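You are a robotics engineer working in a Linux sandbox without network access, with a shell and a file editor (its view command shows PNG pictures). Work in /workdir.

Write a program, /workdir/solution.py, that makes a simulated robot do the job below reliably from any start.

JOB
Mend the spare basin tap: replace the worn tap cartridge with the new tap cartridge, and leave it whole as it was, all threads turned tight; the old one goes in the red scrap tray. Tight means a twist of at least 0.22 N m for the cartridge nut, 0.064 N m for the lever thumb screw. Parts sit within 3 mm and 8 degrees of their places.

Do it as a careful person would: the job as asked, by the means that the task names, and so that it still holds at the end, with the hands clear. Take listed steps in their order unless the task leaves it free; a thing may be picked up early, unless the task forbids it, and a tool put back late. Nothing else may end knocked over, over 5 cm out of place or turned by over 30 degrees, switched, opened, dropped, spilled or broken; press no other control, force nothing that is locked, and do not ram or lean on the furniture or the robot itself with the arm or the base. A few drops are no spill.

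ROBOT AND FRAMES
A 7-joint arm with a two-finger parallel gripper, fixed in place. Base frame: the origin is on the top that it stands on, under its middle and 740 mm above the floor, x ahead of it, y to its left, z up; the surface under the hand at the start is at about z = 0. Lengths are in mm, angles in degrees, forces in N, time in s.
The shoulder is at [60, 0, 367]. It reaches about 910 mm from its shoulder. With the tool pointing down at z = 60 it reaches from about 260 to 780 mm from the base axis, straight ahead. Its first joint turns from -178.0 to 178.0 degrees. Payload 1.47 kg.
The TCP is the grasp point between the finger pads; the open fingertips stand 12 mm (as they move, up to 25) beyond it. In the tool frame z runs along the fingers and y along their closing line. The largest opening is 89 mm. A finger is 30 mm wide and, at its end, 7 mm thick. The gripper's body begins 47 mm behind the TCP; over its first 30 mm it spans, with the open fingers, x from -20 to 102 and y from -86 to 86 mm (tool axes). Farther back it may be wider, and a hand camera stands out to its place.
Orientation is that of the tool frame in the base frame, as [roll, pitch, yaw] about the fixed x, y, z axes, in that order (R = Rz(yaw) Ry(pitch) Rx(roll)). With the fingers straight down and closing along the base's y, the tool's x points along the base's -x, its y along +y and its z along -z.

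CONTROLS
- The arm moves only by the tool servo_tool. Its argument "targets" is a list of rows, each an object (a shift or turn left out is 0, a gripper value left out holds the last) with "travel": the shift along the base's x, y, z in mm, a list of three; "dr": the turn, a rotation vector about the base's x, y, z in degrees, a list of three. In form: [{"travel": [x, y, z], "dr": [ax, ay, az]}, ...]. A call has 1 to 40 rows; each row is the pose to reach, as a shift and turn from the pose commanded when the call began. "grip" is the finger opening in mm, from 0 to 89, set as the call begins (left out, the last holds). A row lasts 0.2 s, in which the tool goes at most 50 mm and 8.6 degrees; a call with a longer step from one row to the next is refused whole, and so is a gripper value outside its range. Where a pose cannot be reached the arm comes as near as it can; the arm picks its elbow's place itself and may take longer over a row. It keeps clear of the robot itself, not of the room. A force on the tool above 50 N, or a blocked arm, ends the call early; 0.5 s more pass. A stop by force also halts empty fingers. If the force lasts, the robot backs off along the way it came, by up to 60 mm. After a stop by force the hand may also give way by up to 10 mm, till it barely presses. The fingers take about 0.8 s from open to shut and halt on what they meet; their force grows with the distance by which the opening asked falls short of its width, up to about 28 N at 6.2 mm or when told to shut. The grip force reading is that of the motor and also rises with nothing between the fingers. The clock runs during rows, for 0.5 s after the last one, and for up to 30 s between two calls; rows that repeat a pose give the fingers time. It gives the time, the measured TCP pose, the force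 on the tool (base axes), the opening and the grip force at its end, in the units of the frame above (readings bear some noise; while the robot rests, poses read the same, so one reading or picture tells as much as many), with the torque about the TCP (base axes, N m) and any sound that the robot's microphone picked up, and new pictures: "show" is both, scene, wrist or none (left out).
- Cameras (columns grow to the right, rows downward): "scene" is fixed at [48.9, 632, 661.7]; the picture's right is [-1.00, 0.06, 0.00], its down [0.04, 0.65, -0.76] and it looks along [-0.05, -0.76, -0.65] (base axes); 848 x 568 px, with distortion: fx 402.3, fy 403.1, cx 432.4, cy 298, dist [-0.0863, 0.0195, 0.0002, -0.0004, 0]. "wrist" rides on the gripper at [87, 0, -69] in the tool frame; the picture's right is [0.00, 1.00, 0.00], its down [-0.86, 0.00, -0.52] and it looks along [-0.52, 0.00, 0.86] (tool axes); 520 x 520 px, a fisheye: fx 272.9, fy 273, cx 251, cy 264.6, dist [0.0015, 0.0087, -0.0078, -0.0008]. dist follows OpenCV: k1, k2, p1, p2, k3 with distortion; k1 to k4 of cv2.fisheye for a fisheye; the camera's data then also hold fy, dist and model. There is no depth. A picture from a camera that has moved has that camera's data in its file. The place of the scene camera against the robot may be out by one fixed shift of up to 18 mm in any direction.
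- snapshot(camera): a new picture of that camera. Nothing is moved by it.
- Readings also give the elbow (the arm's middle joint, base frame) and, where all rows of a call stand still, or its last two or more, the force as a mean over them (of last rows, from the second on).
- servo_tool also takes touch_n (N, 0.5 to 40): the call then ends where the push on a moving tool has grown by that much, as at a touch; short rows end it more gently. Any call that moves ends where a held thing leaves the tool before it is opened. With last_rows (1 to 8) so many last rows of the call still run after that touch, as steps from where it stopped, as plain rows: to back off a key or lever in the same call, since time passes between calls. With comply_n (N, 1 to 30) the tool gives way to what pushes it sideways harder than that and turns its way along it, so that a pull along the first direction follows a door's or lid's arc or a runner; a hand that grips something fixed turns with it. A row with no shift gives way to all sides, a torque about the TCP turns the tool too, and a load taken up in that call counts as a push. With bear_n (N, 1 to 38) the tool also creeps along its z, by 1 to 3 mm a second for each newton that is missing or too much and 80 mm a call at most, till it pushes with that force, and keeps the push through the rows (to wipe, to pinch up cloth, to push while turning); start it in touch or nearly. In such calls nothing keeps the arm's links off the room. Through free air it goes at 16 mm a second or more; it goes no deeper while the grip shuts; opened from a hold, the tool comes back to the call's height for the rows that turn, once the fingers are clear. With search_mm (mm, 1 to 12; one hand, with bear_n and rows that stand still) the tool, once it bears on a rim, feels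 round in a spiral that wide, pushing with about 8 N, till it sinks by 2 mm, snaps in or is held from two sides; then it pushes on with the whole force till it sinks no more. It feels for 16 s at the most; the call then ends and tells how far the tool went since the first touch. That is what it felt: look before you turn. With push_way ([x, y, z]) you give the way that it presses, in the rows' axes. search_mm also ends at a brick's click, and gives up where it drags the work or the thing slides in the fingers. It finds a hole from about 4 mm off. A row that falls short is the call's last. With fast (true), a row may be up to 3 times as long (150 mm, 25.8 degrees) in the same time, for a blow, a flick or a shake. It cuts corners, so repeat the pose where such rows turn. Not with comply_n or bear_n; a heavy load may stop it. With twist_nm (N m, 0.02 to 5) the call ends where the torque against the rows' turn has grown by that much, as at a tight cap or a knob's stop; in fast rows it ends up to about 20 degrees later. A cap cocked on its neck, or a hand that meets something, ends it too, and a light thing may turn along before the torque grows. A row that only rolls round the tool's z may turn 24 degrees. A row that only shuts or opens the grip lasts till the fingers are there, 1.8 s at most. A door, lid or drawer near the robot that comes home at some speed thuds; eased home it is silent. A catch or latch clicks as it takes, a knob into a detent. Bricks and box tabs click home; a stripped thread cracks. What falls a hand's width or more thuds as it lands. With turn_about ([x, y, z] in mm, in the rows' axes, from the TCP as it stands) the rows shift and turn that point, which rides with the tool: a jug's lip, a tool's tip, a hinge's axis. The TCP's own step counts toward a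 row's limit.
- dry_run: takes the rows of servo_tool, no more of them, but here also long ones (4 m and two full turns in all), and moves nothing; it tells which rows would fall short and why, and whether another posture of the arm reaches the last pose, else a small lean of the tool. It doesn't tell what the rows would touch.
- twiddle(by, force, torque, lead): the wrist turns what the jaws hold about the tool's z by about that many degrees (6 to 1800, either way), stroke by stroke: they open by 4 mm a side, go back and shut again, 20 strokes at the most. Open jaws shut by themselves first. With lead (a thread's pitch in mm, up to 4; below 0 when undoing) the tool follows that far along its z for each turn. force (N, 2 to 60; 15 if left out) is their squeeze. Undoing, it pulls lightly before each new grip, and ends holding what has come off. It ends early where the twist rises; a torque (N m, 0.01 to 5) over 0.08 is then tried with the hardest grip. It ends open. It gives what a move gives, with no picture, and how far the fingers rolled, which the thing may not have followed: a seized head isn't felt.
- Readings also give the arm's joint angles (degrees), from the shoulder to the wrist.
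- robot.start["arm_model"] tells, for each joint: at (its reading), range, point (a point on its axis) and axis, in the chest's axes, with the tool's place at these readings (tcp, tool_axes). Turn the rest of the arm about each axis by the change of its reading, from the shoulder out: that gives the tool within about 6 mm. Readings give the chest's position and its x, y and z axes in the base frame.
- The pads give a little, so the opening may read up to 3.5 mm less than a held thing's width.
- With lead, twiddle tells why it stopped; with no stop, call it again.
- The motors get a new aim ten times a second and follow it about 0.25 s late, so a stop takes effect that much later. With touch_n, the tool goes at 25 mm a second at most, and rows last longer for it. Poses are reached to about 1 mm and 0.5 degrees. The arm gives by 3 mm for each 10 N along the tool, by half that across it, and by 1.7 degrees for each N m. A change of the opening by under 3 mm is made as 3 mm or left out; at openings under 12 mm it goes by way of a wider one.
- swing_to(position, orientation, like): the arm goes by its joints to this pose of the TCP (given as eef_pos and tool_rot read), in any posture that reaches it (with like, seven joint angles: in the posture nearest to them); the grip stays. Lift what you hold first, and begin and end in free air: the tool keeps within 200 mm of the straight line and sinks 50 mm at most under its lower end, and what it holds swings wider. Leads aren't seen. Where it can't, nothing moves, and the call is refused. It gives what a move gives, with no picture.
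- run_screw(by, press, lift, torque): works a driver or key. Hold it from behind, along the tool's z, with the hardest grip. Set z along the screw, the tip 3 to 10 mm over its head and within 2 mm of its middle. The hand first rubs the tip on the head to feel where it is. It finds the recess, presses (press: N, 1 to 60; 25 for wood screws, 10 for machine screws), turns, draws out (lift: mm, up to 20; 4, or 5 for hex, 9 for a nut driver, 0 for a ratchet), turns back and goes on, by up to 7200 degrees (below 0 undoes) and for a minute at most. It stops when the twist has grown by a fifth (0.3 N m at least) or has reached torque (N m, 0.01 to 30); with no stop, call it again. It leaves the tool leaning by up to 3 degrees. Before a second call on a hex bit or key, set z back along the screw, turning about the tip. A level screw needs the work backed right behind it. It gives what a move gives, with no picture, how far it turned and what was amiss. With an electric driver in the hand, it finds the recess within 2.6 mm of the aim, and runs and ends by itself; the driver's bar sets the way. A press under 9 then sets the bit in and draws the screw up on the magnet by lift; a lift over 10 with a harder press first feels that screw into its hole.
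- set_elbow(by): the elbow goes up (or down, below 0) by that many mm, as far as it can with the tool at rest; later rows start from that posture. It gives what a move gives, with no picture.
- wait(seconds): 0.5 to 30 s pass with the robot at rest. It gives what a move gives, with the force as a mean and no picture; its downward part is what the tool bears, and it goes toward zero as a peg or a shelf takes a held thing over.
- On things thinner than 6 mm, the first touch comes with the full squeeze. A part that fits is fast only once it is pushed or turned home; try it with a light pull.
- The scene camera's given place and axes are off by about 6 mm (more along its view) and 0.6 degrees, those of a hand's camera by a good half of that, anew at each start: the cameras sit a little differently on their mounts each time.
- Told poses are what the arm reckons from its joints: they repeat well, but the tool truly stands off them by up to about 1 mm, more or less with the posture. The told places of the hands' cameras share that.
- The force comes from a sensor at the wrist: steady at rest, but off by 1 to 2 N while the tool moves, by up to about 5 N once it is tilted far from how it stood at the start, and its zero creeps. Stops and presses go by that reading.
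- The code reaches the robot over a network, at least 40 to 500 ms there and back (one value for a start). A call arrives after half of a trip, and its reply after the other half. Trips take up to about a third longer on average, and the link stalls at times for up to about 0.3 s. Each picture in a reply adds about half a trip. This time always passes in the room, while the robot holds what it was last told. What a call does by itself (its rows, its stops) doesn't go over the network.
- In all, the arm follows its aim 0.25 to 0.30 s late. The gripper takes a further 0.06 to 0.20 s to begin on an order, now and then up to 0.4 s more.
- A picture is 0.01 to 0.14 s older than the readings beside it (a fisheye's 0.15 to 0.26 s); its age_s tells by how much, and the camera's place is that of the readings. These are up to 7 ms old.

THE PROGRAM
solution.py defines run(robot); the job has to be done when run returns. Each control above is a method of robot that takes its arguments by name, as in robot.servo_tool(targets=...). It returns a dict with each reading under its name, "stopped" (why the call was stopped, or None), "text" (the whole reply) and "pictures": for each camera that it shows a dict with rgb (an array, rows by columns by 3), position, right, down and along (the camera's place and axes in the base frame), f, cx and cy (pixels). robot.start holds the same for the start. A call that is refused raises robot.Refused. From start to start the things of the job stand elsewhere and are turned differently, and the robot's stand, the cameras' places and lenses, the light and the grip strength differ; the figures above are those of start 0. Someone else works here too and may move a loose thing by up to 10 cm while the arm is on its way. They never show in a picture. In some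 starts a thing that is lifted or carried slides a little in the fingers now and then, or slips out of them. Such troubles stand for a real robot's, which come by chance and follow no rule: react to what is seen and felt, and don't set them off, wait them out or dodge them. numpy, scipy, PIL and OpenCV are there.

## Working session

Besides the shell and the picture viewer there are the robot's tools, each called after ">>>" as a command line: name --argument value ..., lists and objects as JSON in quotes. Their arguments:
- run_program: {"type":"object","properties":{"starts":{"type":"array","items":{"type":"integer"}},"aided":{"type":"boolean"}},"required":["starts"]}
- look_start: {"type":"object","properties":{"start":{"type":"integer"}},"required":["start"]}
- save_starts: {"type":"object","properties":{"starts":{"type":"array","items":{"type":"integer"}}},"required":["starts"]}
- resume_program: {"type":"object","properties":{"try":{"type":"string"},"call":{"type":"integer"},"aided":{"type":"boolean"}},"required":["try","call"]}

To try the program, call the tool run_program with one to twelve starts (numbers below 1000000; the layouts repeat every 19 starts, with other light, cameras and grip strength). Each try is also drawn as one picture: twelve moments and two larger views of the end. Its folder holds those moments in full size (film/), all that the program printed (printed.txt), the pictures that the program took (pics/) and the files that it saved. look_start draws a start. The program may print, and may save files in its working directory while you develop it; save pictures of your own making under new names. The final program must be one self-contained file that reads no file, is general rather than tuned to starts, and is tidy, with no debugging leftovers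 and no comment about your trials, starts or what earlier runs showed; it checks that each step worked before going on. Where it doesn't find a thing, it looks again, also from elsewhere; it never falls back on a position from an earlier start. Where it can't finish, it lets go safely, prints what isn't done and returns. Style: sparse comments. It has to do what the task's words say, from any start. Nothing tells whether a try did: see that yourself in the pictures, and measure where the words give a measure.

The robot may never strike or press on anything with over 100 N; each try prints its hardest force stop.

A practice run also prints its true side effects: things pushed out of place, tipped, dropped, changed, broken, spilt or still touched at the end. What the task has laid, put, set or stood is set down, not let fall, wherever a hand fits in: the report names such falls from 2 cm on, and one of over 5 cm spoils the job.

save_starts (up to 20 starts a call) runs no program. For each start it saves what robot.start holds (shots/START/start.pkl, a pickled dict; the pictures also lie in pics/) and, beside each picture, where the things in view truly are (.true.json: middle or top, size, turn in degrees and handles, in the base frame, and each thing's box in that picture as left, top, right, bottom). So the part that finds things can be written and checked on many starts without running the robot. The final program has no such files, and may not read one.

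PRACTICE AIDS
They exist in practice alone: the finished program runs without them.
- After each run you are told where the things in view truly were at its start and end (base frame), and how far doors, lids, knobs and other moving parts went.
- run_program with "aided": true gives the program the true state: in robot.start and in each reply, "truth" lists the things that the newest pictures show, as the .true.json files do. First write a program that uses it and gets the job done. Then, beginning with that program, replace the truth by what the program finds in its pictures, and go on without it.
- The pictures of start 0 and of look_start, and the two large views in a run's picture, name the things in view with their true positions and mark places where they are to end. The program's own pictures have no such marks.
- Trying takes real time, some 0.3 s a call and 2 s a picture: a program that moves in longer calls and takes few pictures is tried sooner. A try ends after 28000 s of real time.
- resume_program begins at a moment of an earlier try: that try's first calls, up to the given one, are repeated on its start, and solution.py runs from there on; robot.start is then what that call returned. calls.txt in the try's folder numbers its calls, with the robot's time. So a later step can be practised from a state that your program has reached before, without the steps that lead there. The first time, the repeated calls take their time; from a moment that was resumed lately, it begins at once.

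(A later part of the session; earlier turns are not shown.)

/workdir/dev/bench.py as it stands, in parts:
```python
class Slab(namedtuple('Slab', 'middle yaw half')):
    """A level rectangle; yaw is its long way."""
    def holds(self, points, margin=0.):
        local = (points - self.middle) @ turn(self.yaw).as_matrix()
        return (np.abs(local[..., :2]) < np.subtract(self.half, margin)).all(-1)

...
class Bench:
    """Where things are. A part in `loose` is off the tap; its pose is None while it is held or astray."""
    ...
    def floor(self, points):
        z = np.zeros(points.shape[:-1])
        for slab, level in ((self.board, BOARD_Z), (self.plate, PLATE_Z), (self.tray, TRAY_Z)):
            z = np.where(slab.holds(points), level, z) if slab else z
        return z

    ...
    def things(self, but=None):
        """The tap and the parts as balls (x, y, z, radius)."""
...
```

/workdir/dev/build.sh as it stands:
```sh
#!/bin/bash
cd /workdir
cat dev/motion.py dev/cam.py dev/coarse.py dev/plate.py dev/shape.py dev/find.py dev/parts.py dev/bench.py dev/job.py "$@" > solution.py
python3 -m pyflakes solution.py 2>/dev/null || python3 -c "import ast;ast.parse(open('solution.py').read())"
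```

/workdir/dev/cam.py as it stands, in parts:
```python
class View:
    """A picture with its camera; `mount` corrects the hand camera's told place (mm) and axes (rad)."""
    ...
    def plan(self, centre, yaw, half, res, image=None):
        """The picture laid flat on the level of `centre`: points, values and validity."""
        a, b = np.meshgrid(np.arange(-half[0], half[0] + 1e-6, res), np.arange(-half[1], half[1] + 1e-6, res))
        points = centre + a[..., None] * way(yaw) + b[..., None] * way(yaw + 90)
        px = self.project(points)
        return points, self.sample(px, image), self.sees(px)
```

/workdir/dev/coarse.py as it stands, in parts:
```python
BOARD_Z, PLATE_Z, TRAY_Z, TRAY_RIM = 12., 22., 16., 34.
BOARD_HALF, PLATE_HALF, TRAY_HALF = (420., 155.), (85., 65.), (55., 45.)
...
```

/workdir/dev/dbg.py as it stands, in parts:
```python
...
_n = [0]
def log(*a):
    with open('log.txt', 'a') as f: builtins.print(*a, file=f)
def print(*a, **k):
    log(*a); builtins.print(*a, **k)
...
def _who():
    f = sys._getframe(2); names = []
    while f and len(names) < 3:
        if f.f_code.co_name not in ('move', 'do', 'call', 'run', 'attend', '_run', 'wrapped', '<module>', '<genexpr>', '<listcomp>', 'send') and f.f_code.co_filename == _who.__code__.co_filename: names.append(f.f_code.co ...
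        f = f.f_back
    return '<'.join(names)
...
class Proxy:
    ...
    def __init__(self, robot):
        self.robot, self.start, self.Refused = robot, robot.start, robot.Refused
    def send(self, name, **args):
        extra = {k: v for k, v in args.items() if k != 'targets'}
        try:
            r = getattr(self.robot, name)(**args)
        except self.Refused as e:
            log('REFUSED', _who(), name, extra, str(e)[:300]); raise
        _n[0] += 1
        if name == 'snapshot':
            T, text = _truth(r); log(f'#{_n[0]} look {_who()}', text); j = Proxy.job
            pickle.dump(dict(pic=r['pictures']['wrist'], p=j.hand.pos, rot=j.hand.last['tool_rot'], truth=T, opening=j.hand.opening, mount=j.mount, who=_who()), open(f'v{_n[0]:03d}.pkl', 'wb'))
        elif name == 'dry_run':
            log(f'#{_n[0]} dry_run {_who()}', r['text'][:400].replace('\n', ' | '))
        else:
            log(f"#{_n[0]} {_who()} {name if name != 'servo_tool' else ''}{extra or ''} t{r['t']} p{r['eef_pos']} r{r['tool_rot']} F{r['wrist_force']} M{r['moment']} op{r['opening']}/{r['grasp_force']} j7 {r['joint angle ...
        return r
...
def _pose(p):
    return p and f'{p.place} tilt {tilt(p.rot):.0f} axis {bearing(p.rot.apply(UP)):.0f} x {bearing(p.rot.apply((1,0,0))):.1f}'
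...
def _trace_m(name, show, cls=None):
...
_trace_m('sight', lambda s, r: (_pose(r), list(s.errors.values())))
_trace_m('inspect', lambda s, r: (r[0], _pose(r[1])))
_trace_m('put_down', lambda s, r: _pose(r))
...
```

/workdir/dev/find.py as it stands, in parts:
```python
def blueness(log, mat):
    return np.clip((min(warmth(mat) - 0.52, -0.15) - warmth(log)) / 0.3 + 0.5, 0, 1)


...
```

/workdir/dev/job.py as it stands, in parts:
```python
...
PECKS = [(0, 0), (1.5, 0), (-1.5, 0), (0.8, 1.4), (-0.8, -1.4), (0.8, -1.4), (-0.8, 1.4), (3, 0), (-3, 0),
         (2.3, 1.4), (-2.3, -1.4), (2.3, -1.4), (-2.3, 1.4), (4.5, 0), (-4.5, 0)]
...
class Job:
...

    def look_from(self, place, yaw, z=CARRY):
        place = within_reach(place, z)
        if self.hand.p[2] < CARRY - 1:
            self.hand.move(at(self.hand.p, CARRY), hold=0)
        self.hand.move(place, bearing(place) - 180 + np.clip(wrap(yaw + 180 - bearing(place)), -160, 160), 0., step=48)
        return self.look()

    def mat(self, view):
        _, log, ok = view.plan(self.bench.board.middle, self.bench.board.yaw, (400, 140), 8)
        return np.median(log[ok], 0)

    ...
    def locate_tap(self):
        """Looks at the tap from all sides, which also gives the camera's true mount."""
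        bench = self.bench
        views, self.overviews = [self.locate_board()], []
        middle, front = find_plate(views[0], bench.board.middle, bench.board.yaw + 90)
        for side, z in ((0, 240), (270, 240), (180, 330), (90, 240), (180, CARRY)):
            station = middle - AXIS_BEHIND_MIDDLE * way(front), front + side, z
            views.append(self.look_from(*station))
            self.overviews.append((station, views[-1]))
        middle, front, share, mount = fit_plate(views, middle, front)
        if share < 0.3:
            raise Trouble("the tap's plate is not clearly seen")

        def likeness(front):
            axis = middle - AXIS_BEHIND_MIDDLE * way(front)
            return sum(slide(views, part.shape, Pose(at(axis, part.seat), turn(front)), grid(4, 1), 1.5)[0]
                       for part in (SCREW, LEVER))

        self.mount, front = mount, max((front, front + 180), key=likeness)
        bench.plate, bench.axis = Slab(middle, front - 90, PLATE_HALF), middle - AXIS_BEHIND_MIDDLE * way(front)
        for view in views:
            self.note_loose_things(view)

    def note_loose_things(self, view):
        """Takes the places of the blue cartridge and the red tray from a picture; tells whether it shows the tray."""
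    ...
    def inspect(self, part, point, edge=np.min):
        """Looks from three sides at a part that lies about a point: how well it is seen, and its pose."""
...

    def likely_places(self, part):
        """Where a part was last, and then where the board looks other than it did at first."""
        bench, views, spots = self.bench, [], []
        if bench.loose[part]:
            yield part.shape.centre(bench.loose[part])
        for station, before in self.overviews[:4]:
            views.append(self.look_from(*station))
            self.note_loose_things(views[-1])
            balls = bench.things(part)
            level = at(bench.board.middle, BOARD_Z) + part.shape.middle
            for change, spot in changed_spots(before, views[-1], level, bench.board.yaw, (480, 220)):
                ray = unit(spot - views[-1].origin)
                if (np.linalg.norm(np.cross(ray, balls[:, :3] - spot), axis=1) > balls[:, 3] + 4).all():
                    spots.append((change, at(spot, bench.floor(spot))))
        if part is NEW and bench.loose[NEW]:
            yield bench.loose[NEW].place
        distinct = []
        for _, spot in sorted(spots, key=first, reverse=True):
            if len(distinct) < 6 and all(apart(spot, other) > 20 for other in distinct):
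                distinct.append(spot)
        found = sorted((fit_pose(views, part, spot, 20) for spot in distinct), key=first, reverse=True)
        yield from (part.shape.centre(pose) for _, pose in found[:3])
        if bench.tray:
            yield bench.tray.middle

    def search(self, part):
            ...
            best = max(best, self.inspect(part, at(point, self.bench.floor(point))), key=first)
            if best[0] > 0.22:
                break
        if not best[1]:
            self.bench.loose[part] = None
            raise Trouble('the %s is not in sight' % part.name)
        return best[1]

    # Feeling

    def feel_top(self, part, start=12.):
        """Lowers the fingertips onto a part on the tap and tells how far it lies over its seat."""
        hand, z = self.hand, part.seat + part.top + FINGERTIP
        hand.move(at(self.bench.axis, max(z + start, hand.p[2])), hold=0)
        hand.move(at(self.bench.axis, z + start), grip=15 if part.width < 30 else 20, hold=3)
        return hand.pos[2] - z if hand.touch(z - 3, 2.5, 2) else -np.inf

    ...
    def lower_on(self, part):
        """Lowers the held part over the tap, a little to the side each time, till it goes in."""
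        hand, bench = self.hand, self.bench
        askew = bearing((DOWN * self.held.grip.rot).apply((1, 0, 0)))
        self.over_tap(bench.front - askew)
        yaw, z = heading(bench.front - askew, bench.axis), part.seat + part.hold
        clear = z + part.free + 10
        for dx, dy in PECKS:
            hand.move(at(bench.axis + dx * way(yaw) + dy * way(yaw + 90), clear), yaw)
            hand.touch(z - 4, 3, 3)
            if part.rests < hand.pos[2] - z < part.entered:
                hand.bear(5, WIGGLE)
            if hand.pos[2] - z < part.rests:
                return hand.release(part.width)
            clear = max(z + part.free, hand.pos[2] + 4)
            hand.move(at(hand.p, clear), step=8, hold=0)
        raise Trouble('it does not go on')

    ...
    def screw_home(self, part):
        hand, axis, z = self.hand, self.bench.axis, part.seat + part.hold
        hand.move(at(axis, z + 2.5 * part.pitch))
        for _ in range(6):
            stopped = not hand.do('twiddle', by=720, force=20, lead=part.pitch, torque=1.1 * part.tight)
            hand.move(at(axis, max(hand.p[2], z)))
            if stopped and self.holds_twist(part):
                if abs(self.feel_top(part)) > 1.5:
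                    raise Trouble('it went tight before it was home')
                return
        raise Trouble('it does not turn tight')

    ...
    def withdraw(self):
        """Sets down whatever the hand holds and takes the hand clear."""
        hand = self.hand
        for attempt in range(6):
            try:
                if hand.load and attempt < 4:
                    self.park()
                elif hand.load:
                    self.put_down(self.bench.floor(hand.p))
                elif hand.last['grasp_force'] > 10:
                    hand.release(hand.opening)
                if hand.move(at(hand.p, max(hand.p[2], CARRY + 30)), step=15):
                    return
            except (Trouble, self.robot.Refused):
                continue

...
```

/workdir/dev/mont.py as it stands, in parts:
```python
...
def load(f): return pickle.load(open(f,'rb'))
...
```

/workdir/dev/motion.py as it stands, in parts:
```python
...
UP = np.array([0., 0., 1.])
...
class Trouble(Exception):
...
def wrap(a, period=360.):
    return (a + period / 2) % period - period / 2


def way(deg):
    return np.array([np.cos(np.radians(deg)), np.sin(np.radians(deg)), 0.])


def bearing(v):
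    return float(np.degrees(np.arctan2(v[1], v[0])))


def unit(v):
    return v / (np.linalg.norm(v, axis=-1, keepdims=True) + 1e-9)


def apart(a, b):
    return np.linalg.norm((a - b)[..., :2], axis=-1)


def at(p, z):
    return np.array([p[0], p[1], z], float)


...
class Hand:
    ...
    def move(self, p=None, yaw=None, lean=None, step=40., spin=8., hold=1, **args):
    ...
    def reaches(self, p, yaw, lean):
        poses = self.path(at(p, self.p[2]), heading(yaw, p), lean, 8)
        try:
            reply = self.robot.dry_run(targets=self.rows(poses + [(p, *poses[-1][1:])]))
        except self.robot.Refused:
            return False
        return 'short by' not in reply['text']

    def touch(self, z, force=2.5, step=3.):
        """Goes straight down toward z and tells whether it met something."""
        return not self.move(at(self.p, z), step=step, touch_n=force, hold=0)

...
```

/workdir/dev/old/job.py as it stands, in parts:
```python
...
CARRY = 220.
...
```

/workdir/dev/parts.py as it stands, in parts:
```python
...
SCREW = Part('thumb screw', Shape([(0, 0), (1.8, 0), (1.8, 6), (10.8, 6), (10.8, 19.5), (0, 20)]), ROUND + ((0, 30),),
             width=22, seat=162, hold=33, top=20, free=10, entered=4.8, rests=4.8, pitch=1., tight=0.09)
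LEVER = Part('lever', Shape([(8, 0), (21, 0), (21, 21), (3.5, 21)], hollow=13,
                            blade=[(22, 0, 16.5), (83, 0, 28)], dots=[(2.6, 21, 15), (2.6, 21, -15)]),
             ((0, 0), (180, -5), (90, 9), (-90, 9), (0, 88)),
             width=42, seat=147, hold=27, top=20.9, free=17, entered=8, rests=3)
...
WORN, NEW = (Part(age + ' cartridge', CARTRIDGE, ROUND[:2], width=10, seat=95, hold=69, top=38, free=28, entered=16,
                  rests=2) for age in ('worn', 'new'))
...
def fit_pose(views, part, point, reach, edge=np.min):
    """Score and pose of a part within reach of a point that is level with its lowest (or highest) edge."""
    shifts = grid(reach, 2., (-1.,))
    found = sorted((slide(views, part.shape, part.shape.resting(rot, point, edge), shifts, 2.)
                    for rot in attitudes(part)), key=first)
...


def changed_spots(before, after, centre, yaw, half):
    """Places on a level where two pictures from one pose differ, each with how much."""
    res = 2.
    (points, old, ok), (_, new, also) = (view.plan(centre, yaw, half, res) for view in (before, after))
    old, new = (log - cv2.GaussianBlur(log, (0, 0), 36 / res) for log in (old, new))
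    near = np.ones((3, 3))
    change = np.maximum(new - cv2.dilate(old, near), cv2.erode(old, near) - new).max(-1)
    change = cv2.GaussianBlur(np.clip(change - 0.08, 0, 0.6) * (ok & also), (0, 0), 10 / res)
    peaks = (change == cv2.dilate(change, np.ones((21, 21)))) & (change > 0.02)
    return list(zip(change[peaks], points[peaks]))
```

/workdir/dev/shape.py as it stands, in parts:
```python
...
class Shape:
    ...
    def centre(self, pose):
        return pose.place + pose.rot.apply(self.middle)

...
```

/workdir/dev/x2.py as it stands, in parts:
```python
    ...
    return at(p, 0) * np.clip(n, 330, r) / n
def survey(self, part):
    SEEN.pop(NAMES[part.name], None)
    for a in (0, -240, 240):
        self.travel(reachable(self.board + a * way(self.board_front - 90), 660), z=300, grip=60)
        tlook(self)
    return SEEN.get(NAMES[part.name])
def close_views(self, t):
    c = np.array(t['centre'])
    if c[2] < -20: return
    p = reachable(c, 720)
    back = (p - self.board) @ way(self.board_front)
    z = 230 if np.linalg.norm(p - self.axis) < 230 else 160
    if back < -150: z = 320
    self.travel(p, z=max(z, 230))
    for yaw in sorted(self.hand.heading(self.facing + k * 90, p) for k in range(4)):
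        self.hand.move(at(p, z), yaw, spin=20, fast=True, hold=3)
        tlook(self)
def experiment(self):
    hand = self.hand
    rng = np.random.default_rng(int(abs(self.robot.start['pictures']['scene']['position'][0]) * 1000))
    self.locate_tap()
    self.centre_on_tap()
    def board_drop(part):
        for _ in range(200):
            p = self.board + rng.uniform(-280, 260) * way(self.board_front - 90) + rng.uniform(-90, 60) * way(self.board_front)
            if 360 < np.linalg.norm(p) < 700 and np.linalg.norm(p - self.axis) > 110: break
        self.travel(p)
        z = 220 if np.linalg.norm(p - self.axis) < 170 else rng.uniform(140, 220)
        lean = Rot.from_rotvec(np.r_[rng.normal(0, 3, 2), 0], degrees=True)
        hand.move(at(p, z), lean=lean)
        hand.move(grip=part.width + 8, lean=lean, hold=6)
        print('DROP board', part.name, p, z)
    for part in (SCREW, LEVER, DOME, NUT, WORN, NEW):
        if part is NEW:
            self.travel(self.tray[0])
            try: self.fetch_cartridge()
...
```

```bash
cd /workdir/runs; cat > ../dev/stats.py <<'E'
import sys,re,glob
seat={'new cartridge':164,'cartridge nut':141,'dome':140,'lever':174,'thumb screw':195}
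for d in sorted(glob.glob(sys.argv[1]+'*')):
    L=open(d+'/log.txt').read().split('\n'); rise=0; cur=[]; out=[]; tops=[]
    for l in L:
        if '== centre_on_tap' in l: rise=float(re.findall(r'[-\d.]+(?=\)+ cpu)',l)[0])
        if re.search(r'(touch|bear)<lower_on',l): cur.append((float(re.search(r'p\[([^\]]*)\]',l).group(1).split(',')[2])-rise,'b' if 'bear<' in l else ''))
        m=re.search(r"== lower_on \['(.*)'\]",l)
        if m: out.append(m.group(1)[-4:]+' '+','.join('%.1f%s'%(z-seat[m.group(1)],b) for z,b in cur)); cur=[]
        m=re.search(r"== feel_top \['(.*)'\] (\S+)",l)
        if m: tops.append('%s%.1f'%(m.group(1).split()[-1][0].upper(),float(m.group(2))))
    tw=[re.search(r'M\[[^\]]*, ([^,\]]*)\]',l).group(1) for l in L if re.match(r'#\d+ (<lambda><)?holds_twist',l)]
    print(d[-7:],'rise %.1f'%rise,' | '.join(out),'\n        ',' '.join(tops),'TW',' '.join(tw))
E
python3 ../dev/stats.py 016
```

```text
start38 rise 0.0 idge 0.0 |  nut 3.6 | dome 1.2 | ever 11.3,0.9 | crew 3.0 
         S0.0 C0.1 C-0.1 N0.1 D1.0 D0.0 L0.9 L-0.3 S-0.4 TW 0.21 0.2 0.42 0.13
start39 rise 0.4 idge -0.7 |  nut 3.9 | dome 24.6,1.1 | ever 11.0,0.7 | crew 1.6 
         S0.4 C0.0 C0.0 N0.1 D1.3 D0.0 L1.2 L-0.3 S0.0 TW 0.29 0.12
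start40 rise -0.3 idge -0.2 |  nut 4.2 | dome 1.3 | ever 0.5 | crew 2.1 
         S-0.3 C0.0 C0.2 N0.1 D1.3 D0.2 L0.9 L0.0 S-0.2 TW 0.17 0.27 0.13
start41 rise -0.4 idge 21.7,0.4 |  nut 3.8 | dome 1.7 | ever 11.0,0.3 | crew 2.1 
         S-0.4 C0.0 C0.3 N0.2 D1.3 D0.1 L1.0 L0.1 S0.0 TW 0.24 0.38 0.09
start42 rise -0.2 idge 15.9,-0.5b |  nut 4.2 | dome 0.9 | ever 11.3,0.1 | crew 2.8 
         S-0.2 C0.2 C0.0 N0.4 D1.3 D0.4 L1.3 L0.1 S0.1 TW 0.25 0.33 0.09
start43 rise 0.1 idge -0.5 |  nut 3.5 | dome 0.6 | ever 0.1 | crew 2.2 
         S0.1 C0.0 C0.1 N0.3 D1.3 D0.2 L1.3 L-0.0 S-0.1 TW 0.35 0.12
start44 rise -0.3 idge -0.1 |  nut 4.3 | dome 1.1 | ever -0.3 
         S-0.3 C0.2 C0.1 N0.5 D1.5 D-0.0 L1.3 L0.0 S-inf S-inf S-inf S-inf TW 0.18 0.12 0.29
start45 rise -0.3 idge 22.0,3.0,0.5b |  nut 3.5 | dome 1.6 | ever 0.3 | crew 2.2 
         S-0.3 C0.2 C0.2 N0.1 D1.4 D0.1 L0.8 L-0.1 S0.1 TW 0.16 0.24 0.27 0.11
start46 rise -0.2 idge 20.9,22.7,-0.2 |  nut 2.9 | dome 1.3 | ever 1.5 | crew 1.5 
         S-0.2 C-0.2 C0.2 N0.1 D1.3 D0.1 L1.1 L0.0 S-0.1 TW 0.27 0.28 0.12
start47 rise -0.1 idge -0.5 |  nut 4.2 | dome 1.6 | ever 0.6 | crew 1.7 
         S-0.1 C0.2 C0.1 N0.1 D1.4 D0.2 L1.1 L-0.1 S-0.1 TW 0.35 0.11
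start48 rise -0.1 idge 21.8,0.2 
         S-0.1 C0.0 C0.0 N-inf TW 
start49 rise -1.6 idge -0.6 |  nut 5.4 | dome 2.1 | ever 11.9,12.7,12.2,12.5,0.5 | crew 4.6 
         S-1.6 C0.2 C0.2 N0.2 D1.2 D0.0 L1.2 L0.0 S-inf S-inf S-inf S-inf S-inf TW 0.13 0.15 0.17 0.16 0.19 0.14 0.13 0.16 0.11 0.13 0.2 0.3
```

```bash
cd /workdir/dev; python3 - <<'E'
s=open('parts.py').read()
a=s.index("def changed_spots")
s=s[:a]+'''def difference(old, new):
    """How much two pictures of one place differ, apart from light and small shifts."""
    old, new = (log - cv2.GaussianBlur(log, (0, 0), 18) for log in (old, new))
    near = np.ones((3, 3))
    return np.clip(np.maximum(new - cv2.dilate(old, near), cv2.erode(old, near) - new).max(-1) - 0.08, 0, 0.6)
'''
s=s.replace("entered=4.8, rests=4.8","entered=4, rests=4")
open('parts.py','w').write(s)

s=open('motion.py').read()
s=s.replace("return 'short by' not in reply['text']","return 'every row is in reach' in reply['text']")
open('motion.py','w').write(s)

s=open('job.py').read()
a=s.index("    def likely_places"); b=s.index("    # Feeling")
s=s[:a]+'''    def survey(self, part):
        """Looks over the board again: the pictures, points on it, and how much at each speaks for the part."""
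        bench, views, signs = self.bench, [], 0.
        level = at(bench.board.middle, BOARD_Z) + part.shape.middle
        for station, before in self.overviews[:4]:
            view = self.look_from(*station, grip=89)
            self.note_loose_things(view)
            (points, new, ok), (_, old, _) = (v.plan(level, bench.board.yaw, (540, 280), 2) for v in (view, before))
            rays = unit(points - view.origin)
            for *middle, radius in bench.things(part):
                ok &= np.sum((middle - view.origin) ** 2) - (rays @ (middle - view.origin)) ** 2 > (radius + 4) ** 2
            sign = blueness(new, self.mat(view)) / 2 if part is NEW else difference(old, new)
            signs = signs + cv2.GaussianBlur(sign * ok, (0, 0), 5)
            views.append(view)
        return views, points, signs * np.where(bench.board.holds(points, -20), 1, 0.4) * (apart(points, 0 * UP) < 820)

    def search(self, part):
        bench, shape = self.bench, part.shape
        views, points, signs = self.survey(part)
        peaks = (signs == cv2.dilate(signs, np.ones((21, 21)))) & (signs > 0.03)
        spots = points[peaks][np.argsort(-signs[peaks])[:8]]
        guesses = sorted((fit_pose(views, part, at(p, bench.floor(p)), 20) for p in spots), key=first, reverse=True)
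        best = (0.1, None)
        for point in (shape.centre(pose) for _, pose in guesses[:4]):
            seen, pose = self.inspect(part, at(point, bench.floor(point)))
            if signs[apart(points, shape.centre(pose)) < 15].max(initial=0) > 0.03:
                best = max(best, (seen, pose), key=first)
            if best[0] > 0.2:
                break
        if not best[1]:
            bench.loose[part] = None
            raise Trouble('it is not in sight')
        return best[1]

'''+s[b:]
s=s.replace("def look_from(self, place, yaw, z=CARRY):","def look_from(self, place, yaw, z=CARRY, **args):")
s=s.replace('''        self.hand.move(place, bearing(place) - 180 + np.clip(wrap(yaw + 180 - bearing(place)), -160, 160), 0., step=48)
''','''        yaw = bearing(place) - 180 + np.clip(wrap(yaw + 180 - bearing(place)), -160, 160)
        self.hand.move(place, yaw, 0., step=48, **args)
''')
s=s.replace("views.append(self.look_from(*station))\n            self.overviews","views.append(self.look_from(*station, grip=89))\n            self.overviews")
s=s.replace('''        clear = z + part.free + 10
        for dx, dy in PECKS:
''','''        clear = z + part.free + 10
        if part is SCREW:  # its hole is shallow, so the depth is taken against the lever's top beside it
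            hand.move(at(bench.axis + 9 * way(yaw), clear), yaw)
            hand.touch(z, 3, 3)
            z = hand.pos[2] - (LEVER.seat + LEVER.top - SCREW.seat)
            hand.move(at(hand.p, clear), hold=0)
        for dx, dy in PECKS:
''')
s=s.replace('''            hand.move(at(axis, max(hand.p[2], z)))
''','''            if hand.opening < part.width / 2:
                raise Trouble('it is not between the fingers')
            hand.move(at(axis, max(hand.p[2], z)))
''')
s=s.replace("elif hand.last['grasp_force'] > 10:","elif hand.opening > 3 and hand.last['grasp_force'] > 10:")
open('job.py','w').write(s)

s=open('dbg.py').read()
s=s.replace("'<listcomp>', 'send')","'<listcomp>', 'send', '<lambda>')")
s=s.replace("_trace_m('inspect'","_trace_m('search', lambda s, r: _pose(r))\n_trace('fit_pose', lambda r: (round(r[0], 1), _pose(r[1])))\n_trace_m('inspect'")
s=s.replace("        _n[0] += 1\n","        _n[0] += 1\n        with open('replies.pkl', 'ab') as f: pickle.dump((name, args, {k: v for k, v in r.items() if k != 'pictures'}), f)\n")
s=s.replace("robot, robot.start, robot.Refused\n","robot, robot.start, robot.Refused\n        pickle.dump(dict(robot.start), open('start.pkl', 'wb'))\n")
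open('dbg.py','w').write(s)
E
cat > inject.py <<'E'


class _Inject:
    chance, most = 0.35, 4
    count, rng, wait = 0, None, None
_take_up = Job.take_up
def _new_take_up(self, part, *a, **k):
    _take_up(self, part, *a, **k)
    I = _Inject
    I.rng = I.rng or np.random.default_rng(int(abs(sum(self.robot.start['pictures']['scene']['position'])) * 10))
    I.wait = I.rng.uniform(1.6, 7.5) if self.held.usual and I.count < I.most and I.rng.random() < I.chance else None
Job.take_up = _new_take_up
def _call(self, name, **args):
    I, hand = _Inject, Proxy.job.hand
    if name != 'servo_tool' or not hand.load or I.wait is None:
        return self.send(name, **args)
    rows = args['targets']
    k = max(int(I.wait / 0.2), 0)
    if k >= len(rows):
        I.wait -= 0.2 * len(rows) + 0.7
        return self.send(name, **args)
    I.wait = None; I.count += 1
    rest = rows[k:k + 4]
    if k:
        r = self.send(name, **{**args, 'targets': rows[:k]})
        if r['stopped']: return r
        t0, r0 = np.array(rows[k - 1].get('travel', [0, 0, 0])), Rot.from_rotvec(rows[k - 1]['dr'], degrees=True)
        rest = [{'travel': (np.array(w.get('travel', [0, 0, 0])) - t0).tolist(), 'dr': (Rot.from_rotvec(w['dr'], degrees=True) * r0.inv()).as_rotvec(degrees=True).tolist()} for w in rest]
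    print('DROP', Proxy.job.held.part.name, 'call', _n[0])
    self.send(name, **{**args, 'targets': rest + rest[-1:] * 3, 'grip': hand.load + 7})
    return self.send(name, targets=[{}], grip=0)
Proxy.call = _call
E
cat > t15.py <<'E'
# offline check of survey/search candidates on logged pictures
import sys, pickle, glob
src=''.join(open('/workdir/dev/%s.py'%n).read() for n in 'motion cam coarse plate shape find parts bench job'.split())
exec(src)
import time
np.set_printoptions(precision=2, suppress=True)
d=sys.argv[1]; nums=[int(a) for a in sys.argv[2:]]
L=lambda n: pickle.load(open(f'{d}/v{n:03d}.pkl','rb'))
files=sorted(int(f[-7:-4]) for f in glob.glob(d+'/v???.pkl'))
mount=L(nums[0])['mount']; T=L(files[3])['truth']; b=T['tap repair board']
j=Job.__new__(Job); j.bench=B=Bench(); B.board=Slab(at(b['centre'],12.), b['yaw']+180, BOARD_HALF)
B.axis=at(T['tap dome']['centre'],0); B.plate=Slab(B.axis+25*way(b['yaw']-90), b['yaw']+180, PLATE_HALF); B.loose={SCREW:None}
j.overviews=[((),View(L(o)['pic'],mount)) for o in files[1:5]]
it=iter(nums); j.look_from=lambda **k: View(L(next(it))['pic'],mount); j.hand=None
t=time.time(); views,points,signs=j.survey(SCREW); print(time.time()-t, B.tray)
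peaks = (signs == cv2.dilate(signs, np.ones((21, 21)))) & (signs > 0.03)
print([(round(float(s),2),p[:2].round().tolist()) for s,p in sorted(zip(signs[peaks],points[peaks]),key=first,reverse=True)][:20])
E
cd /workdir; python3 dev/t15.py runs/016_start44 302 305 307 309; dev/build.sh dev/dbg.py dev/inject.py; python3 -c "import solution"
```

```text
0.42487025260925293 Slab(middle=array([354.78, 137.68,   0.  ]), yaw=135.0000114440918, half=(55.0, 45.0))
[(1.26, [451.0, 81.0]), (1.21, [343.0, 155.0]), (0.94, [597.0, 210.0]), (0.76, [612.0, 90.0]), (0.59, [717.0, -397.0]), (0.57, [789.0, 3.0]), (0.56, [693.0, -359.0]), (0.55, [807.0, -137.0]), (0.55, [253.0, 92.0]), (0.54, [666.0, 121.0]), (0.54, [476.0, 299.0]), (0.54, [660.0, -253.0]), (0.52, [274.0, 46.0]), (0.5, [421.0, 0.0]), (0.46, [213.0, 169.0]), (0.39, [540.0, 116.0]), (0.36, [369.0, 307.0]), (0.29, [755.0, -316.0]), (0.27, [614.0, 348.0]), (0.25, [575.0, -405.0])]
```

>>> run_program --starts '[50,51,52,53,54,55,56,57,58,59,60,61]' --aided true

```text
start 50: the program ran to its end; ended at 1496 s after 803 calls; force stops 0; side effects: none; picture: runs/017_start50/film.png
truly, at the start (base frame, mm): new tap cartridge middle [353.0, 474.0, 45.0], turned -102.0 degrees; tap dome middle [520.0, 485.0, 127.0], turned 180.0 degrees; tap lever middle [520.0, 518.0, 162.0], turned 180.0 degrees; lever thumb screw middle [520.0, 485.0, 172.0], turned 180.0 degrees; red scrap tray inside top [249.0, 530.0, 16.0], turned 145.0 degrees; tap leaflet middle [494.0, 166.0, 133.0], turned 164.0 degrees
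truly, at the end (base frame, mm): tap dome middle [535.0, 481.0, 127.0], turned -144.0 degrees; tap lever middle [516.0, 507.0, 162.0], turned -143.0 degrees; lever thumb screw middle [535.0, 481.0, 172.0], turned -36.0 degrees; worn tap cartridge middle [249.0, 535.0, 49.0], turned -144.0 degrees; red scrap tray inside top [249.0, 531.0, 16.0], turned 145.0 degrees; spare basin tap middle [513.0, 512.0, 66.0], turned -143.0 degrees; tap repair board middle [520.0, 501.0, 6.0], turned -180.0 degrees; tap leaflet middle [494.0, 166.0, 133.0], turned 164.0 degrees; red scrap tray middle [249.0, 531.0, 23.0], turned 145.0 degrees
DROP thumb screw call 66
TROUBLE remove ['thumb screw', 0] it slipped out of the fingers call 68
TROUBLE remove ['cartridge nut', 0] it does not come off its thread call 224
TROUBLE remove ['cartridge nut', 1] it does not come off its thread call 309
TROUBLE remove ['cartridge nut', 2] it does not come off its thread call 394
TROUBLE remove ['cartridge nut', 3] it does not come off its thread call 479
TROUBLE remove ['cartridge nut', 4] it does not come off its thread call 564
The tap is mended.

start 51: the program ran to its end; ended at 536 s after 265 calls; force stops 0; side effects: wt worn was dropped, not set down; picture: runs/017_start51/film.png
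truly, at the start (base frame, mm): new tap cartridge middle [537.0, 181.0, 45.0], turned 180.0 degrees; tap dome middle [640.0, 46.0, 127.0], turned 135.0 degrees; tap lever middle [663.0, 69.0, 162.0], turned 135.0 degrees; lever thumb screw middle [640.0, 46.0, 172.0], turned 135.0 degrees; red scrap tray inside top [389.0, 248.0, 16.0], turned 135.0 degrees; tap leaflet middle [403.0, -167.0, 133.0], turned 126.0 degrees; spare basin tap middle [667.0, 73.0, 66.0], turned 135.0 degrees; tap repair board middle [651.0, 57.0, 6.0], turned 135.0 degrees
truly, at the end (base frame, mm): new tap cartridge middle [537.0, 183.0, 45.0], turned 179.0 degrees; cartridge nut middle [538.0, 270.0, 25.0], turned -5.0 degrees; tap dome middle [503.0, 119.0, 32.0], turned 136.0 degrees; tap lever middle [737.0, -72.0, 27.0], turned 135.0 degrees; lever thumb screw middle [603.0, 205.0, 22.0], turned 73.0 degrees; worn tap cartridge middle [523.0, 159.0, 25.0], turned 40.0 degrees; red scrap tray inside top [389.0, 248.0, 16.0], turned 135.0 degrees; spare basin tap middle [667.0, 73.0, 66.0], turned 135.0 degrees; red scrap tray middle [389.0, 248.0, 23.0], turned 135.0 degrees; tap repair board middle [651.0, 57.0, 6.0], turned 135.0 degrees; tap leaflet middle [403.0, -167.0, 133.0], turned 126.0 degrees
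DROP worn cartridge call 165
TROUBLE remove ['worn cartridge', 0] it slipped out of the fingers call 167
TROUBLE remove ['worn cartridge', 1] the hand cannot get at it call 192
TROUBLE remove ['worn cartridge', 2] the hand cannot get at it call 210
TROUBLE remove ['worn cartridge', 3] the hand cannot get at it call 228
TROUBLE remove ['worn cartridge', 4] the hand cannot get at it call 246
TROUBLE remove ['worn cartridge', 5] the hand cannot get at it call 264
Not done: put the worn cartridge in the tray (the hand cannot get at it); fit the new cartridge; fit the cartridge nut; fit the dome; fit the lever; fit the thumb screw

start 52: the program ran to its end; ended at 758 s after 376 calls; force stops 0; side effects: none; picture: runs/017_start52/film.png
truly, at the start (base frame, mm): new tap cartridge middle [545.0, 50.0, 45.0], turned 72.0 degrees; tap dome middle [605.0, -60.0, 127.0], turned 135.0 degrees; tap lever middle [628.0, -37.0, 162.0], turned 135.0 degrees; lever thumb screw middle [605.0, -60.0, 172.0], turned 135.0 degrees; red scrap tray inside top [353.0, 142.0, 16.0], turned 135.0 degrees; red scrap tray middle [353.0, 142.0, 23.0], turned 135.0 degrees
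truly, at the end (base frame, mm): tap dome middle [604.0, -62.0, 127.0], turned 131.0 degrees; tap lever middle [627.0, -38.0, 162.0], turned 136.0 degrees; lever thumb screw middle [604.0, -62.0, 172.0], turned 68.0 degrees; worn tap cartridge middle [357.0, 142.0, 49.0], turned 135.0 degrees; red scrap tray inside top [354.0, 141.0, 16.0], turned 135.0 degrees; spare basin tap middle [630.0, -34.0, 66.0], turned 136.0 degrees; tap repair board middle [615.0, -49.0, 6.0], turned 135.0 degrees; tap leaflet middle [383.0, -278.0, 133.0], turned 138.0 degrees; red scrap tray middle [354.0, 141.0, 23.0], turned 135.0 degrees
DROP cartridge nut call 137
TROUBLE remove ['cartridge nut', 0] it slipped out of the fingers call 139
DROP dome call 274
TROUBLE fit ['dome', 0] it slipped out of the fingers call 276
The tap is mended.

start 53: the program ran to its end; ended at 943 s after 458 calls; force stops 0; side effects: none; picture: runs/017_start53/film.png
truly, at the start (base frame, mm): new tap cartridge middle [479.0, 125.0, 45.0], turned -3.0 degrees; tap dome middle [534.0, 11.0, 127.0], turned 135.0 degrees; tap lever middle [557.0, 34.0, 162.0], turned 135.0 degrees; lever thumb screw middle [534.0, 11.0, 172.0], turned 135.0 degrees; red scrap tray inside top [283.0, 212.0, 16.0], turned 135.0 degrees; red scrap tray middle [283.0, 212.0, 23.0], turned 135.0 degrees; spare basin tap middle [561.0, 38.0, 66.0], turned 135.0 degrees
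truly, at the end (base frame, mm): tap dome middle [534.0, 11.0, 127.0], turned 177.0 degrees; tap lever middle [557.0, 34.0, 162.0], turned 134.0 degrees; lever thumb screw middle [534.0, 11.0, 172.0], turned -43.0 degrees; worn tap cartridge middle [277.0, 215.0, 27.0], turned 133.0 degrees; red scrap tray inside top [283.0, 212.0, 16.0], turned 135.0 degrees; spare basin tap middle [561.0, 38.0, 66.0], turned 135.0 degrees; tap repair board middle [544.0, 22.0, 6.0], turned 135.0 degrees; tap leaflet middle [357.0, -263.0, 133.0], turned 127.0 degrees; red scrap tray middle [283.0, 212.0, 23.0], turned 135.0 degrees
DROP thumb screw call 66
TROUBLE remove ['thumb screw', 0] it slipped out of the fingers call 68
DROP cartridge nut call 192
TROUBLE remove ['cartridge nut', 0] it slipped out of the fingers call 194
DROP worn cartridge call 250
TROUBLE remove ['worn cartridge', 0] it slipped out of the fingers call 252
The tap is mended.

start 54: the program ran to its end; ended at 3318 s after 1138 calls; force stops 0; side effects: none; picture: runs/017_start54/film.png
truly, at the start (base frame, mm): new tap cartridge middle [565.0, 334.0, 45.0], turned -112.0 degrees; tap dome middle [605.0, 82.0, 127.0], turned 135.0 degrees; tap lever middle [628.0, 105.0, 162.0], turned 135.0 degrees; lever thumb screw middle [605.0, 82.0, 172.0], turned 135.0 degrees; red scrap tray inside top [353.0, 283.0, 16.0], turned 135.0 degrees; tap leaflet middle [386.0, -148.0, 133.0], turned 153.0 degrees
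truly, at the end (base frame, mm): new tap cartridge middle [565.0, 334.0, 45.0], turned -112.0 degrees; cartridge nut middle [604.0, 82.0, 124.0], turned 135.0 degrees; tap dome middle [604.0, 82.0, 127.0], turned 135.0 degrees; tap lever middle [721.0, -19.0, 23.0], turned -45.0 degrees; lever thumb screw middle [522.0, 196.0, 22.0], turned 69.0 degrees; worn tap cartridge middle [606.0, 83.0, 127.0], turned 135.0 degrees; red scrap tray inside top [353.0, 283.0, 16.0], turned 135.0 degrees; spare basin tap middle [631.0, 109.0, 66.0], turned 135.0 degrees; tap repair board middle [615.0, 92.0, 6.0], turned 135.0 degrees; tap leaflet middle [386.0, -148.0, 133.0], turned 153.0 degrees
DROP lever call 81
TROUBLE remove ['lever', 0] it slipped out of the fingers call 83
TROUBLE remove ['lever', 1] it could not be stood upright call 297
TROUBLE remove ['lever', 2] it could not be stood upright call 507
TROUBLE remove ['lever', 3] it could not be stood upright call 717
TROUBLE remove ['lever', 4] it could not be stood upright call 927
TROUBLE remove ['lever', 5] it could not be stood upright call 1137
Not done: take off the lever (it could not be stood upright); take off the dome; take off the cartridge nut; put the worn cartridge in the tray; fit the new cartridge; fit the cartridge nut; fit the dome; fit the lever; fit the thumb screw

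start 55: the program ran to its end; ended at 1342 s after 489 calls; force stops 0; side effects: none; picture: runs/017_start55/film.png
truly, at the start (base frame, mm): new tap cartridge middle [523.0, 148.0, 45.0], turned 73.0 degrees; tap dome middle [640.0, -24.0, 127.0], turned 135.0 degrees; tap lever middle [663.0, -1.0, 162.0], turned 135.0 degrees; lever thumb screw middle [640.0, -24.0, 172.0], turned 135.0 degrees; red scrap tray inside top [389.0, 177.0, 16.0], turned 135.0 degrees; red scrap tray middle [389.0, 177.0, 23.0], turned 135.0 degrees
truly, at the end (base frame, mm): new tap cartridge middle [641.0, -23.0, 127.0], turned 135.0 degrees; tap dome middle [640.0, -25.0, 127.0], turned 135.0 degrees; tap lever middle [717.0, -104.0, 27.0], turned 98.0 degrees; lever thumb screw middle [531.0, 63.0, 22.0], turned 82.0 degrees; worn tap cartridge middle [393.0, 181.0, 49.0], turned 135.0 degrees; red scrap tray inside top [389.0, 177.0, 16.0], turned 135.0 degrees; spare basin tap middle [667.0, 2.0, 66.0], turned 135.0 degrees; tap repair board middle [651.0, -14.0, 6.0], turned 135.0 degrees; red scrap tray middle [389.0, 177.0, 23.0], turned 135.0 degrees
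DROP lever call 261
TROUBLE fit ['lever', 0] it slipped out of the fingers call 263
TROUBLE fit ['lever', 1] it is not in sight call 308
TROUBLE fit ['lever', 2] it is not in sight call 353
TROUBLE fit ['lever', 3] it is not in sight call 398
TROUBLE fit ['lever', 4] it is not in sight call 443
TROUBLE fit ['lever', 5] it is not in sight call 488
Not done: fit the lever (it is not in sight); fit the thumb screw

start 56: the program ran to its end; ended at 2569 s after 1303 calls; force stops 0; side effects: none; picture: runs/017_start56/film.png
truly, at the start (base frame, mm): new tap cartridge middle [383.0, 490.0, 45.0], turned 142.0 degrees; tap dome middle [520.0, 485.0, 127.0], turned 180.0 degrees; tap lever middle [520.0, 518.0, 162.0], turned 180.0 degrees; lever thumb screw middle [520.0, 485.0, 172.0], turned 180.0 degrees; red scrap tray inside top [200.0, 450.0, 16.0], turned 180.0 degrees; tap leaflet middle [482.0, 179.0, 133.0], turned 177.0 degrees
truly, at the end (base frame, mm): tap dome middle [519.0, 481.0, 127.0], turned 179.0 degrees; tap lever middle [519.0, 514.0, 162.0], turned 179.0 degrees; lever thumb screw middle [519.0, 481.0, 172.0], turned -131.0 degrees; worn tap cartridge middle [203.0, 456.0, 49.0], turned -180.0 degrees; red scrap tray inside top [200.0, 450.0, 16.0], turned 180.0 degrees; spare basin tap middle [519.0, 520.0, 66.0], turned 179.0 degrees; tap repair board middle [520.0, 500.0, 6.0], turned 180.0 degrees; tap leaflet middle [482.0, 179.0, 133.0], turned 177.0 degrees; red scrap tray middle [200.0, 450.0, 23.0], turned 180.0 degrees
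DROP thumb screw call 69
TROUBLE remove ['thumb screw', 0] it slipped out of the fingers call 71
TROUBLE remove ['thumb screw', 1] it could not be stood upright call 286
TROUBLE remove ['thumb screw', 2] it could not be stood upright call 500
DROP new cartridge call 818
TROUBLE fit ['new cartridge', 0] it slipped out of the fingers call 820
DROP new cartridge call 901
TROUBLE fit ['new cartridge', 1] it slipped out of the fingers call 903
DROP cartridge nut call 1041
TROUBLE fit ['cartridge nut', 0] it slipped out of the fingers call 1043
TROUBLE fit ['cartridge nut', 1] it does not go on call 1133
The tap is mended.

start 57: the program ran to its end; ended at 1491 s after 674 calls; force stops 0; side effects: wt worn was dropped, not set down; picture: runs/017_start57/film.png
truly, at the start (base frame, mm): new tap cartridge middle [566.0, 101.0, 45.0], turned -155.0 degrees; tap dome middle [640.0, -24.0, 127.0], turned 135.0 degrees; tap lever middle [663.0, -1.0, 162.0], turned 135.0 degrees; lever thumb screw middle [640.0, -24.0, 172.0], turned 135.0 degrees; red scrap tray inside top [489.0, 224.0, 16.0], turned -38.0 degrees
truly, at the end (base frame, mm): tap dome middle [639.0, -24.0, 127.0], turned 135.0 degrees; tap lever middle [663.0, -1.0, 162.0], turned 135.0 degrees; lever thumb screw middle [639.0, -24.0, 172.0], turned 87.0 degrees; worn tap cartridge middle [495.0, 230.0, 49.0], turned 134.0 degrees; red scrap tray inside top [489.0, 227.0, 16.0], turned -37.0 degrees; spare basin tap middle [666.0, 3.0, 66.0], turned 135.0 degrees; tap repair board middle [650.0, -14.0, 6.0], turned 135.0 degrees; tap leaflet middle [439.0, -220.0, 133.0], turned 138.0 degrees; red scrap tray middle [489.0, 227.0, 23.0], turned -37.0 degrees
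DROP lever call 81
TROUBLE remove ['lever', 0] it slipped out of the fingers call 83
DROP dome call 114
TROUBLE remove ['dome', 0] it slipped out of the fingers call 116
DROP cartridge nut call 189
TROUBLE remove ['cartridge nut', 0] it slipped out of the fingers call 191
DROP worn cartridge call 224
TROUBLE remove ['worn cartridge', 0] it slipped out of the fingers call 226
TROUBLE remove ['worn cartridge', 1] something is in the way call 279
TROUBLE remove ['worn cartridge', 2] the hand cannot get at it call 305
TROUBLE remove ['worn cartridge', 3] something is in the way call 337
TROUBLE fit ['new cartridge', 0] it does not go on call 513
The tap is mended.

start 58: the program ran to its end; ended at 1130 s after 457 calls; force stops 0; side effects: none; picture: runs/017_start58/film.png
truly, at the start (base frame, mm): new tap cartridge middle [484.0, 140.0, 45.0], turned 67.0 degrees; tap dome middle [605.0, 82.0, 127.0], turned 135.0 degrees; tap lever middle [628.0, 105.0, 162.0], turned 135.0 degrees; lever thumb screw middle [605.0, 82.0, 172.0], turned 135.0 degrees; red scrap tray inside top [444.0, 300.0, 16.0], turned -93.0 degrees; tap leaflet middle [351.0, -171.0, 133.0], turned 147.0 degrees
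truly, at the end (base frame, mm): new tap cartridge middle [461.0, 151.0, 45.0], turned 92.0 degrees; cartridge nut middle [604.0, 82.0, 124.0], turned 135.0 degrees; tap dome middle [561.0, 234.0, 37.0], turned -120.0 degrees; tap lever middle [718.0, -21.0, 27.0], turned 135.0 degrees; lever thumb screw middle [565.0, 267.0, 21.0], turned 11.0 degrees; worn tap cartridge middle [606.0, 83.0, 127.0], turned 135.0 degrees; red scrap tray inside top [444.0, 300.0, 16.0], turned -93.0 degrees; spare basin tap middle [631.0, 109.0, 66.0], turned 135.0 degrees; tap repair board middle [615.0, 92.0, 6.0], turned 135.0 degrees; red scrap tray middle [444.0, 300.0, 23.0], turned -93.0 degrees; tap leaflet middle [351.0, -171.0, 133.0], turned 147.0 degrees
DROP thumb screw call 67
TROUBLE remove ['thumb screw', 0] it slipped out of the fingers call 69
DROP dome call 229
TROUBLE remove ['dome', 0] it slipped out of the fingers call 231
TROUBLE remove ['dome', 1] it is not in sight call 276
TROUBLE remove ['dome', 2] it is not in sight call 321
TROUBLE remove ['dome', 3] it is not in sight call 366
TROUBLE remove ['dome', 4] it is not in sight call 411
TROUBLE remove ['dome', 5] it is not in sight call 456
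Not done: take off the dome (it is not in sight); take off the cartridge nut; put the worn cartridge in the tray; fit the new cartridge; fit the cartridge nut; fit the dome; fit the lever; fit the thumb screw

start 59: the program ran to its end; ended at 1354 s after 664 calls; force stops 0; side effects: none; picture: runs/017_start59/film.png
truly, at the start (base frame, mm): new tap cartridge middle [407.0, 231.0, 45.0], turned 54.0 degrees; tap dome middle [569.0, 117.0, 127.0], turned 135.0 degrees; tap lever middle [592.0, 140.0, 162.0], turned 135.0 degrees; lever thumb screw middle [569.0, 117.0, 172.0], turned 135.0 degrees; red scrap tray inside top [318.0, 318.0, 16.0], turned 135.0 degrees; red scrap tray middle [318.0, 318.0, 23.0], turned 135.0 degrees
truly, at the end (base frame, mm): tap dome middle [571.0, 106.0, 127.0], turned 30.0 degrees; tap lever middle [589.0, 134.0, 162.0], turned 148.0 degrees; lever thumb screw middle [571.0, 106.0, 172.0], turned 82.0 degrees; worn tap cartridge middle [320.0, 319.0, 49.0], turned 147.0 degrees; red scrap tray inside top [319.0, 319.0, 16.0], turned 135.0 degrees; spare basin tap middle [592.0, 138.0, 66.0], turned 147.0 degrees; tap repair board middle [580.0, 128.0, 6.0], turned 135.0 degrees; red scrap tray middle [319.0, 319.0, 23.0], turned 135.0 degrees
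DROP lever call 82
TROUBLE remove ['lever', 0] it slipped out of the fingers call 84
DROP dome call 121
TROUBLE remove ['dome', 0] it slipped out of the fingers call 123
DROP cartridge nut call 274
TROUBLE remove ['cartridge nut', 0] it slipped out of the fingers call 276
TROUBLE remove ['cartridge nut', 1] it does not come off its thread call 360
DROP cartridge nut call 406
TROUBLE remove ['cartridge nut', 2] it slipped out of the fingers call 408
The tap is mended.

start 60: the program ran to its end; ended at 976 s after 353 calls; force stops 0; side effects: none; picture: runs/017_start60/film.png
truly, at the start (base frame, mm): new tap cartridge middle [531.0, 205.0, 45.0], turned -105.0 degrees; tap dome middle [640.0, 46.0, 127.0], turned 135.0 degrees; tap lever middle [663.0, 69.0, 162.0], turned 135.0 degrees; lever thumb screw middle [640.0, 46.0, 172.0], turned 135.0 degrees; red scrap tray inside top [389.0, 248.0, 16.0], turned 135.0 degrees; red scrap tray middle [389.0, 248.0, 23.0], turned 135.0 degrees
truly, at the end (base frame, mm): new tap cartridge middle [531.0, 205.0, 45.0], turned -105.0 degrees; cartridge nut middle [640.0, 46.0, 124.0], turned 135.0 degrees; tap dome middle [640.0, 46.0, 127.0], turned 135.0 degrees; tap lever middle [841.0, -40.0, 23.0], turned -5.0 degrees; lever thumb screw middle [528.0, 127.0, 22.0], turned 90.0 degrees; worn tap cartridge middle [641.0, 47.0, 127.0], turned 135.0 degrees; red scrap tray inside top [389.0, 248.0, 16.0], turned 135.0 degrees; spare basin tap middle [667.0, 73.0, 66.0], turned 135.0 degrees; tap repair board middle [651.0, 57.0, 6.0], turned 135.0 degrees; red scrap tray middle [389.0, 248.0, 23.0], turned 135.0 degrees
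DROP lever call 83
TROUBLE remove ['lever', 0] it slipped out of the fingers call 85
TROUBLE remove ['lever', 1] it is not in sight call 172
TROUBLE remove ['lever', 2] it is not in sight call 217
TROUBLE remove ['lever', 3] it is not in sight call 262
TROUBLE remove ['lever', 4] it is not in sight call 307
TROUBLE remove ['lever', 5] it is not in sight call 352
Not done: take off the lever (it is not in sight); take off the dome; take off the cartridge nut; put the worn cartridge in the tray; fit the new cartridge; fit the cartridge nut; fit the dome; fit the lever; fit the thumb screw

start 61: the program ran to its end; ended at 1126 s after 527 calls; force stops 0; side effects: none; picture: runs/017_start61/film.png
truly, at the start (base frame, mm): new tap cartridge middle [468.0, 46.0, 45.0], turned -159.0 degrees; tap dome middle [569.0, 46.0, 127.0], turned 135.0 degrees; tap lever middle [592.0, 69.0, 162.0], turned 135.0 degrees; lever thumb screw middle [569.0, 46.0, 172.0], turned 135.0 degrees; red scrap tray inside top [318.0, 248.0, 16.0], turned 135.0 degrees; red scrap tray middle [318.0, 248.0, 23.0], turned 135.0 degrees; tap leaflet middle [402.0, -158.0, 133.0], turned 135.0 degrees; spare basin tap middle [596.0, 73.0, 66.0], turned 135.0 degrees; tap repair board middle [580.0, 57.0, 6.0], turned 135.0 degrees
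truly, at the end (base frame, mm): tap dome middle [570.0, 39.0, 127.0], turned 149.0 degrees; tap lever middle [586.0, 68.0, 162.0], turned 150.0 degrees; lever thumb screw middle [570.0, 39.0, 172.0], turned 95.0 degrees; worn tap cartridge middle [322.0, 250.0, 49.0], turned 135.0 degrees; red scrap tray inside top [318.0, 248.0, 16.0], turned 135.0 degrees; spare basin tap middle [590.0, 72.0, 66.0], turned 149.0 degrees; tap repair board middle [580.0, 57.0, 6.0], turned 135.0 degrees; tap leaflet middle [402.0, -158.0, 133.0], turned 135.0 degrees; red scrap tray middle [318.0, 248.0, 23.0], turned 135.0 degrees
DROP lever call 77
TROUBLE remove ['lever', 0] it slipped out of the fingers call 79
DROP dome call 109
TROUBLE remove ['dome', 0] it slipped out of the fingers call 111
DROP cartridge nut call 184
TROUBLE remove ['cartridge nut', 0] it slipped out of the fingers call 186
DROP cartridge nut call 276
TROUBLE fit ['cartridge nut', 0] it slipped out of the fingers call 278
TROUBLE fit ['cartridge nut', 1] it does not come off its thread call 364
The tap is mended.
```

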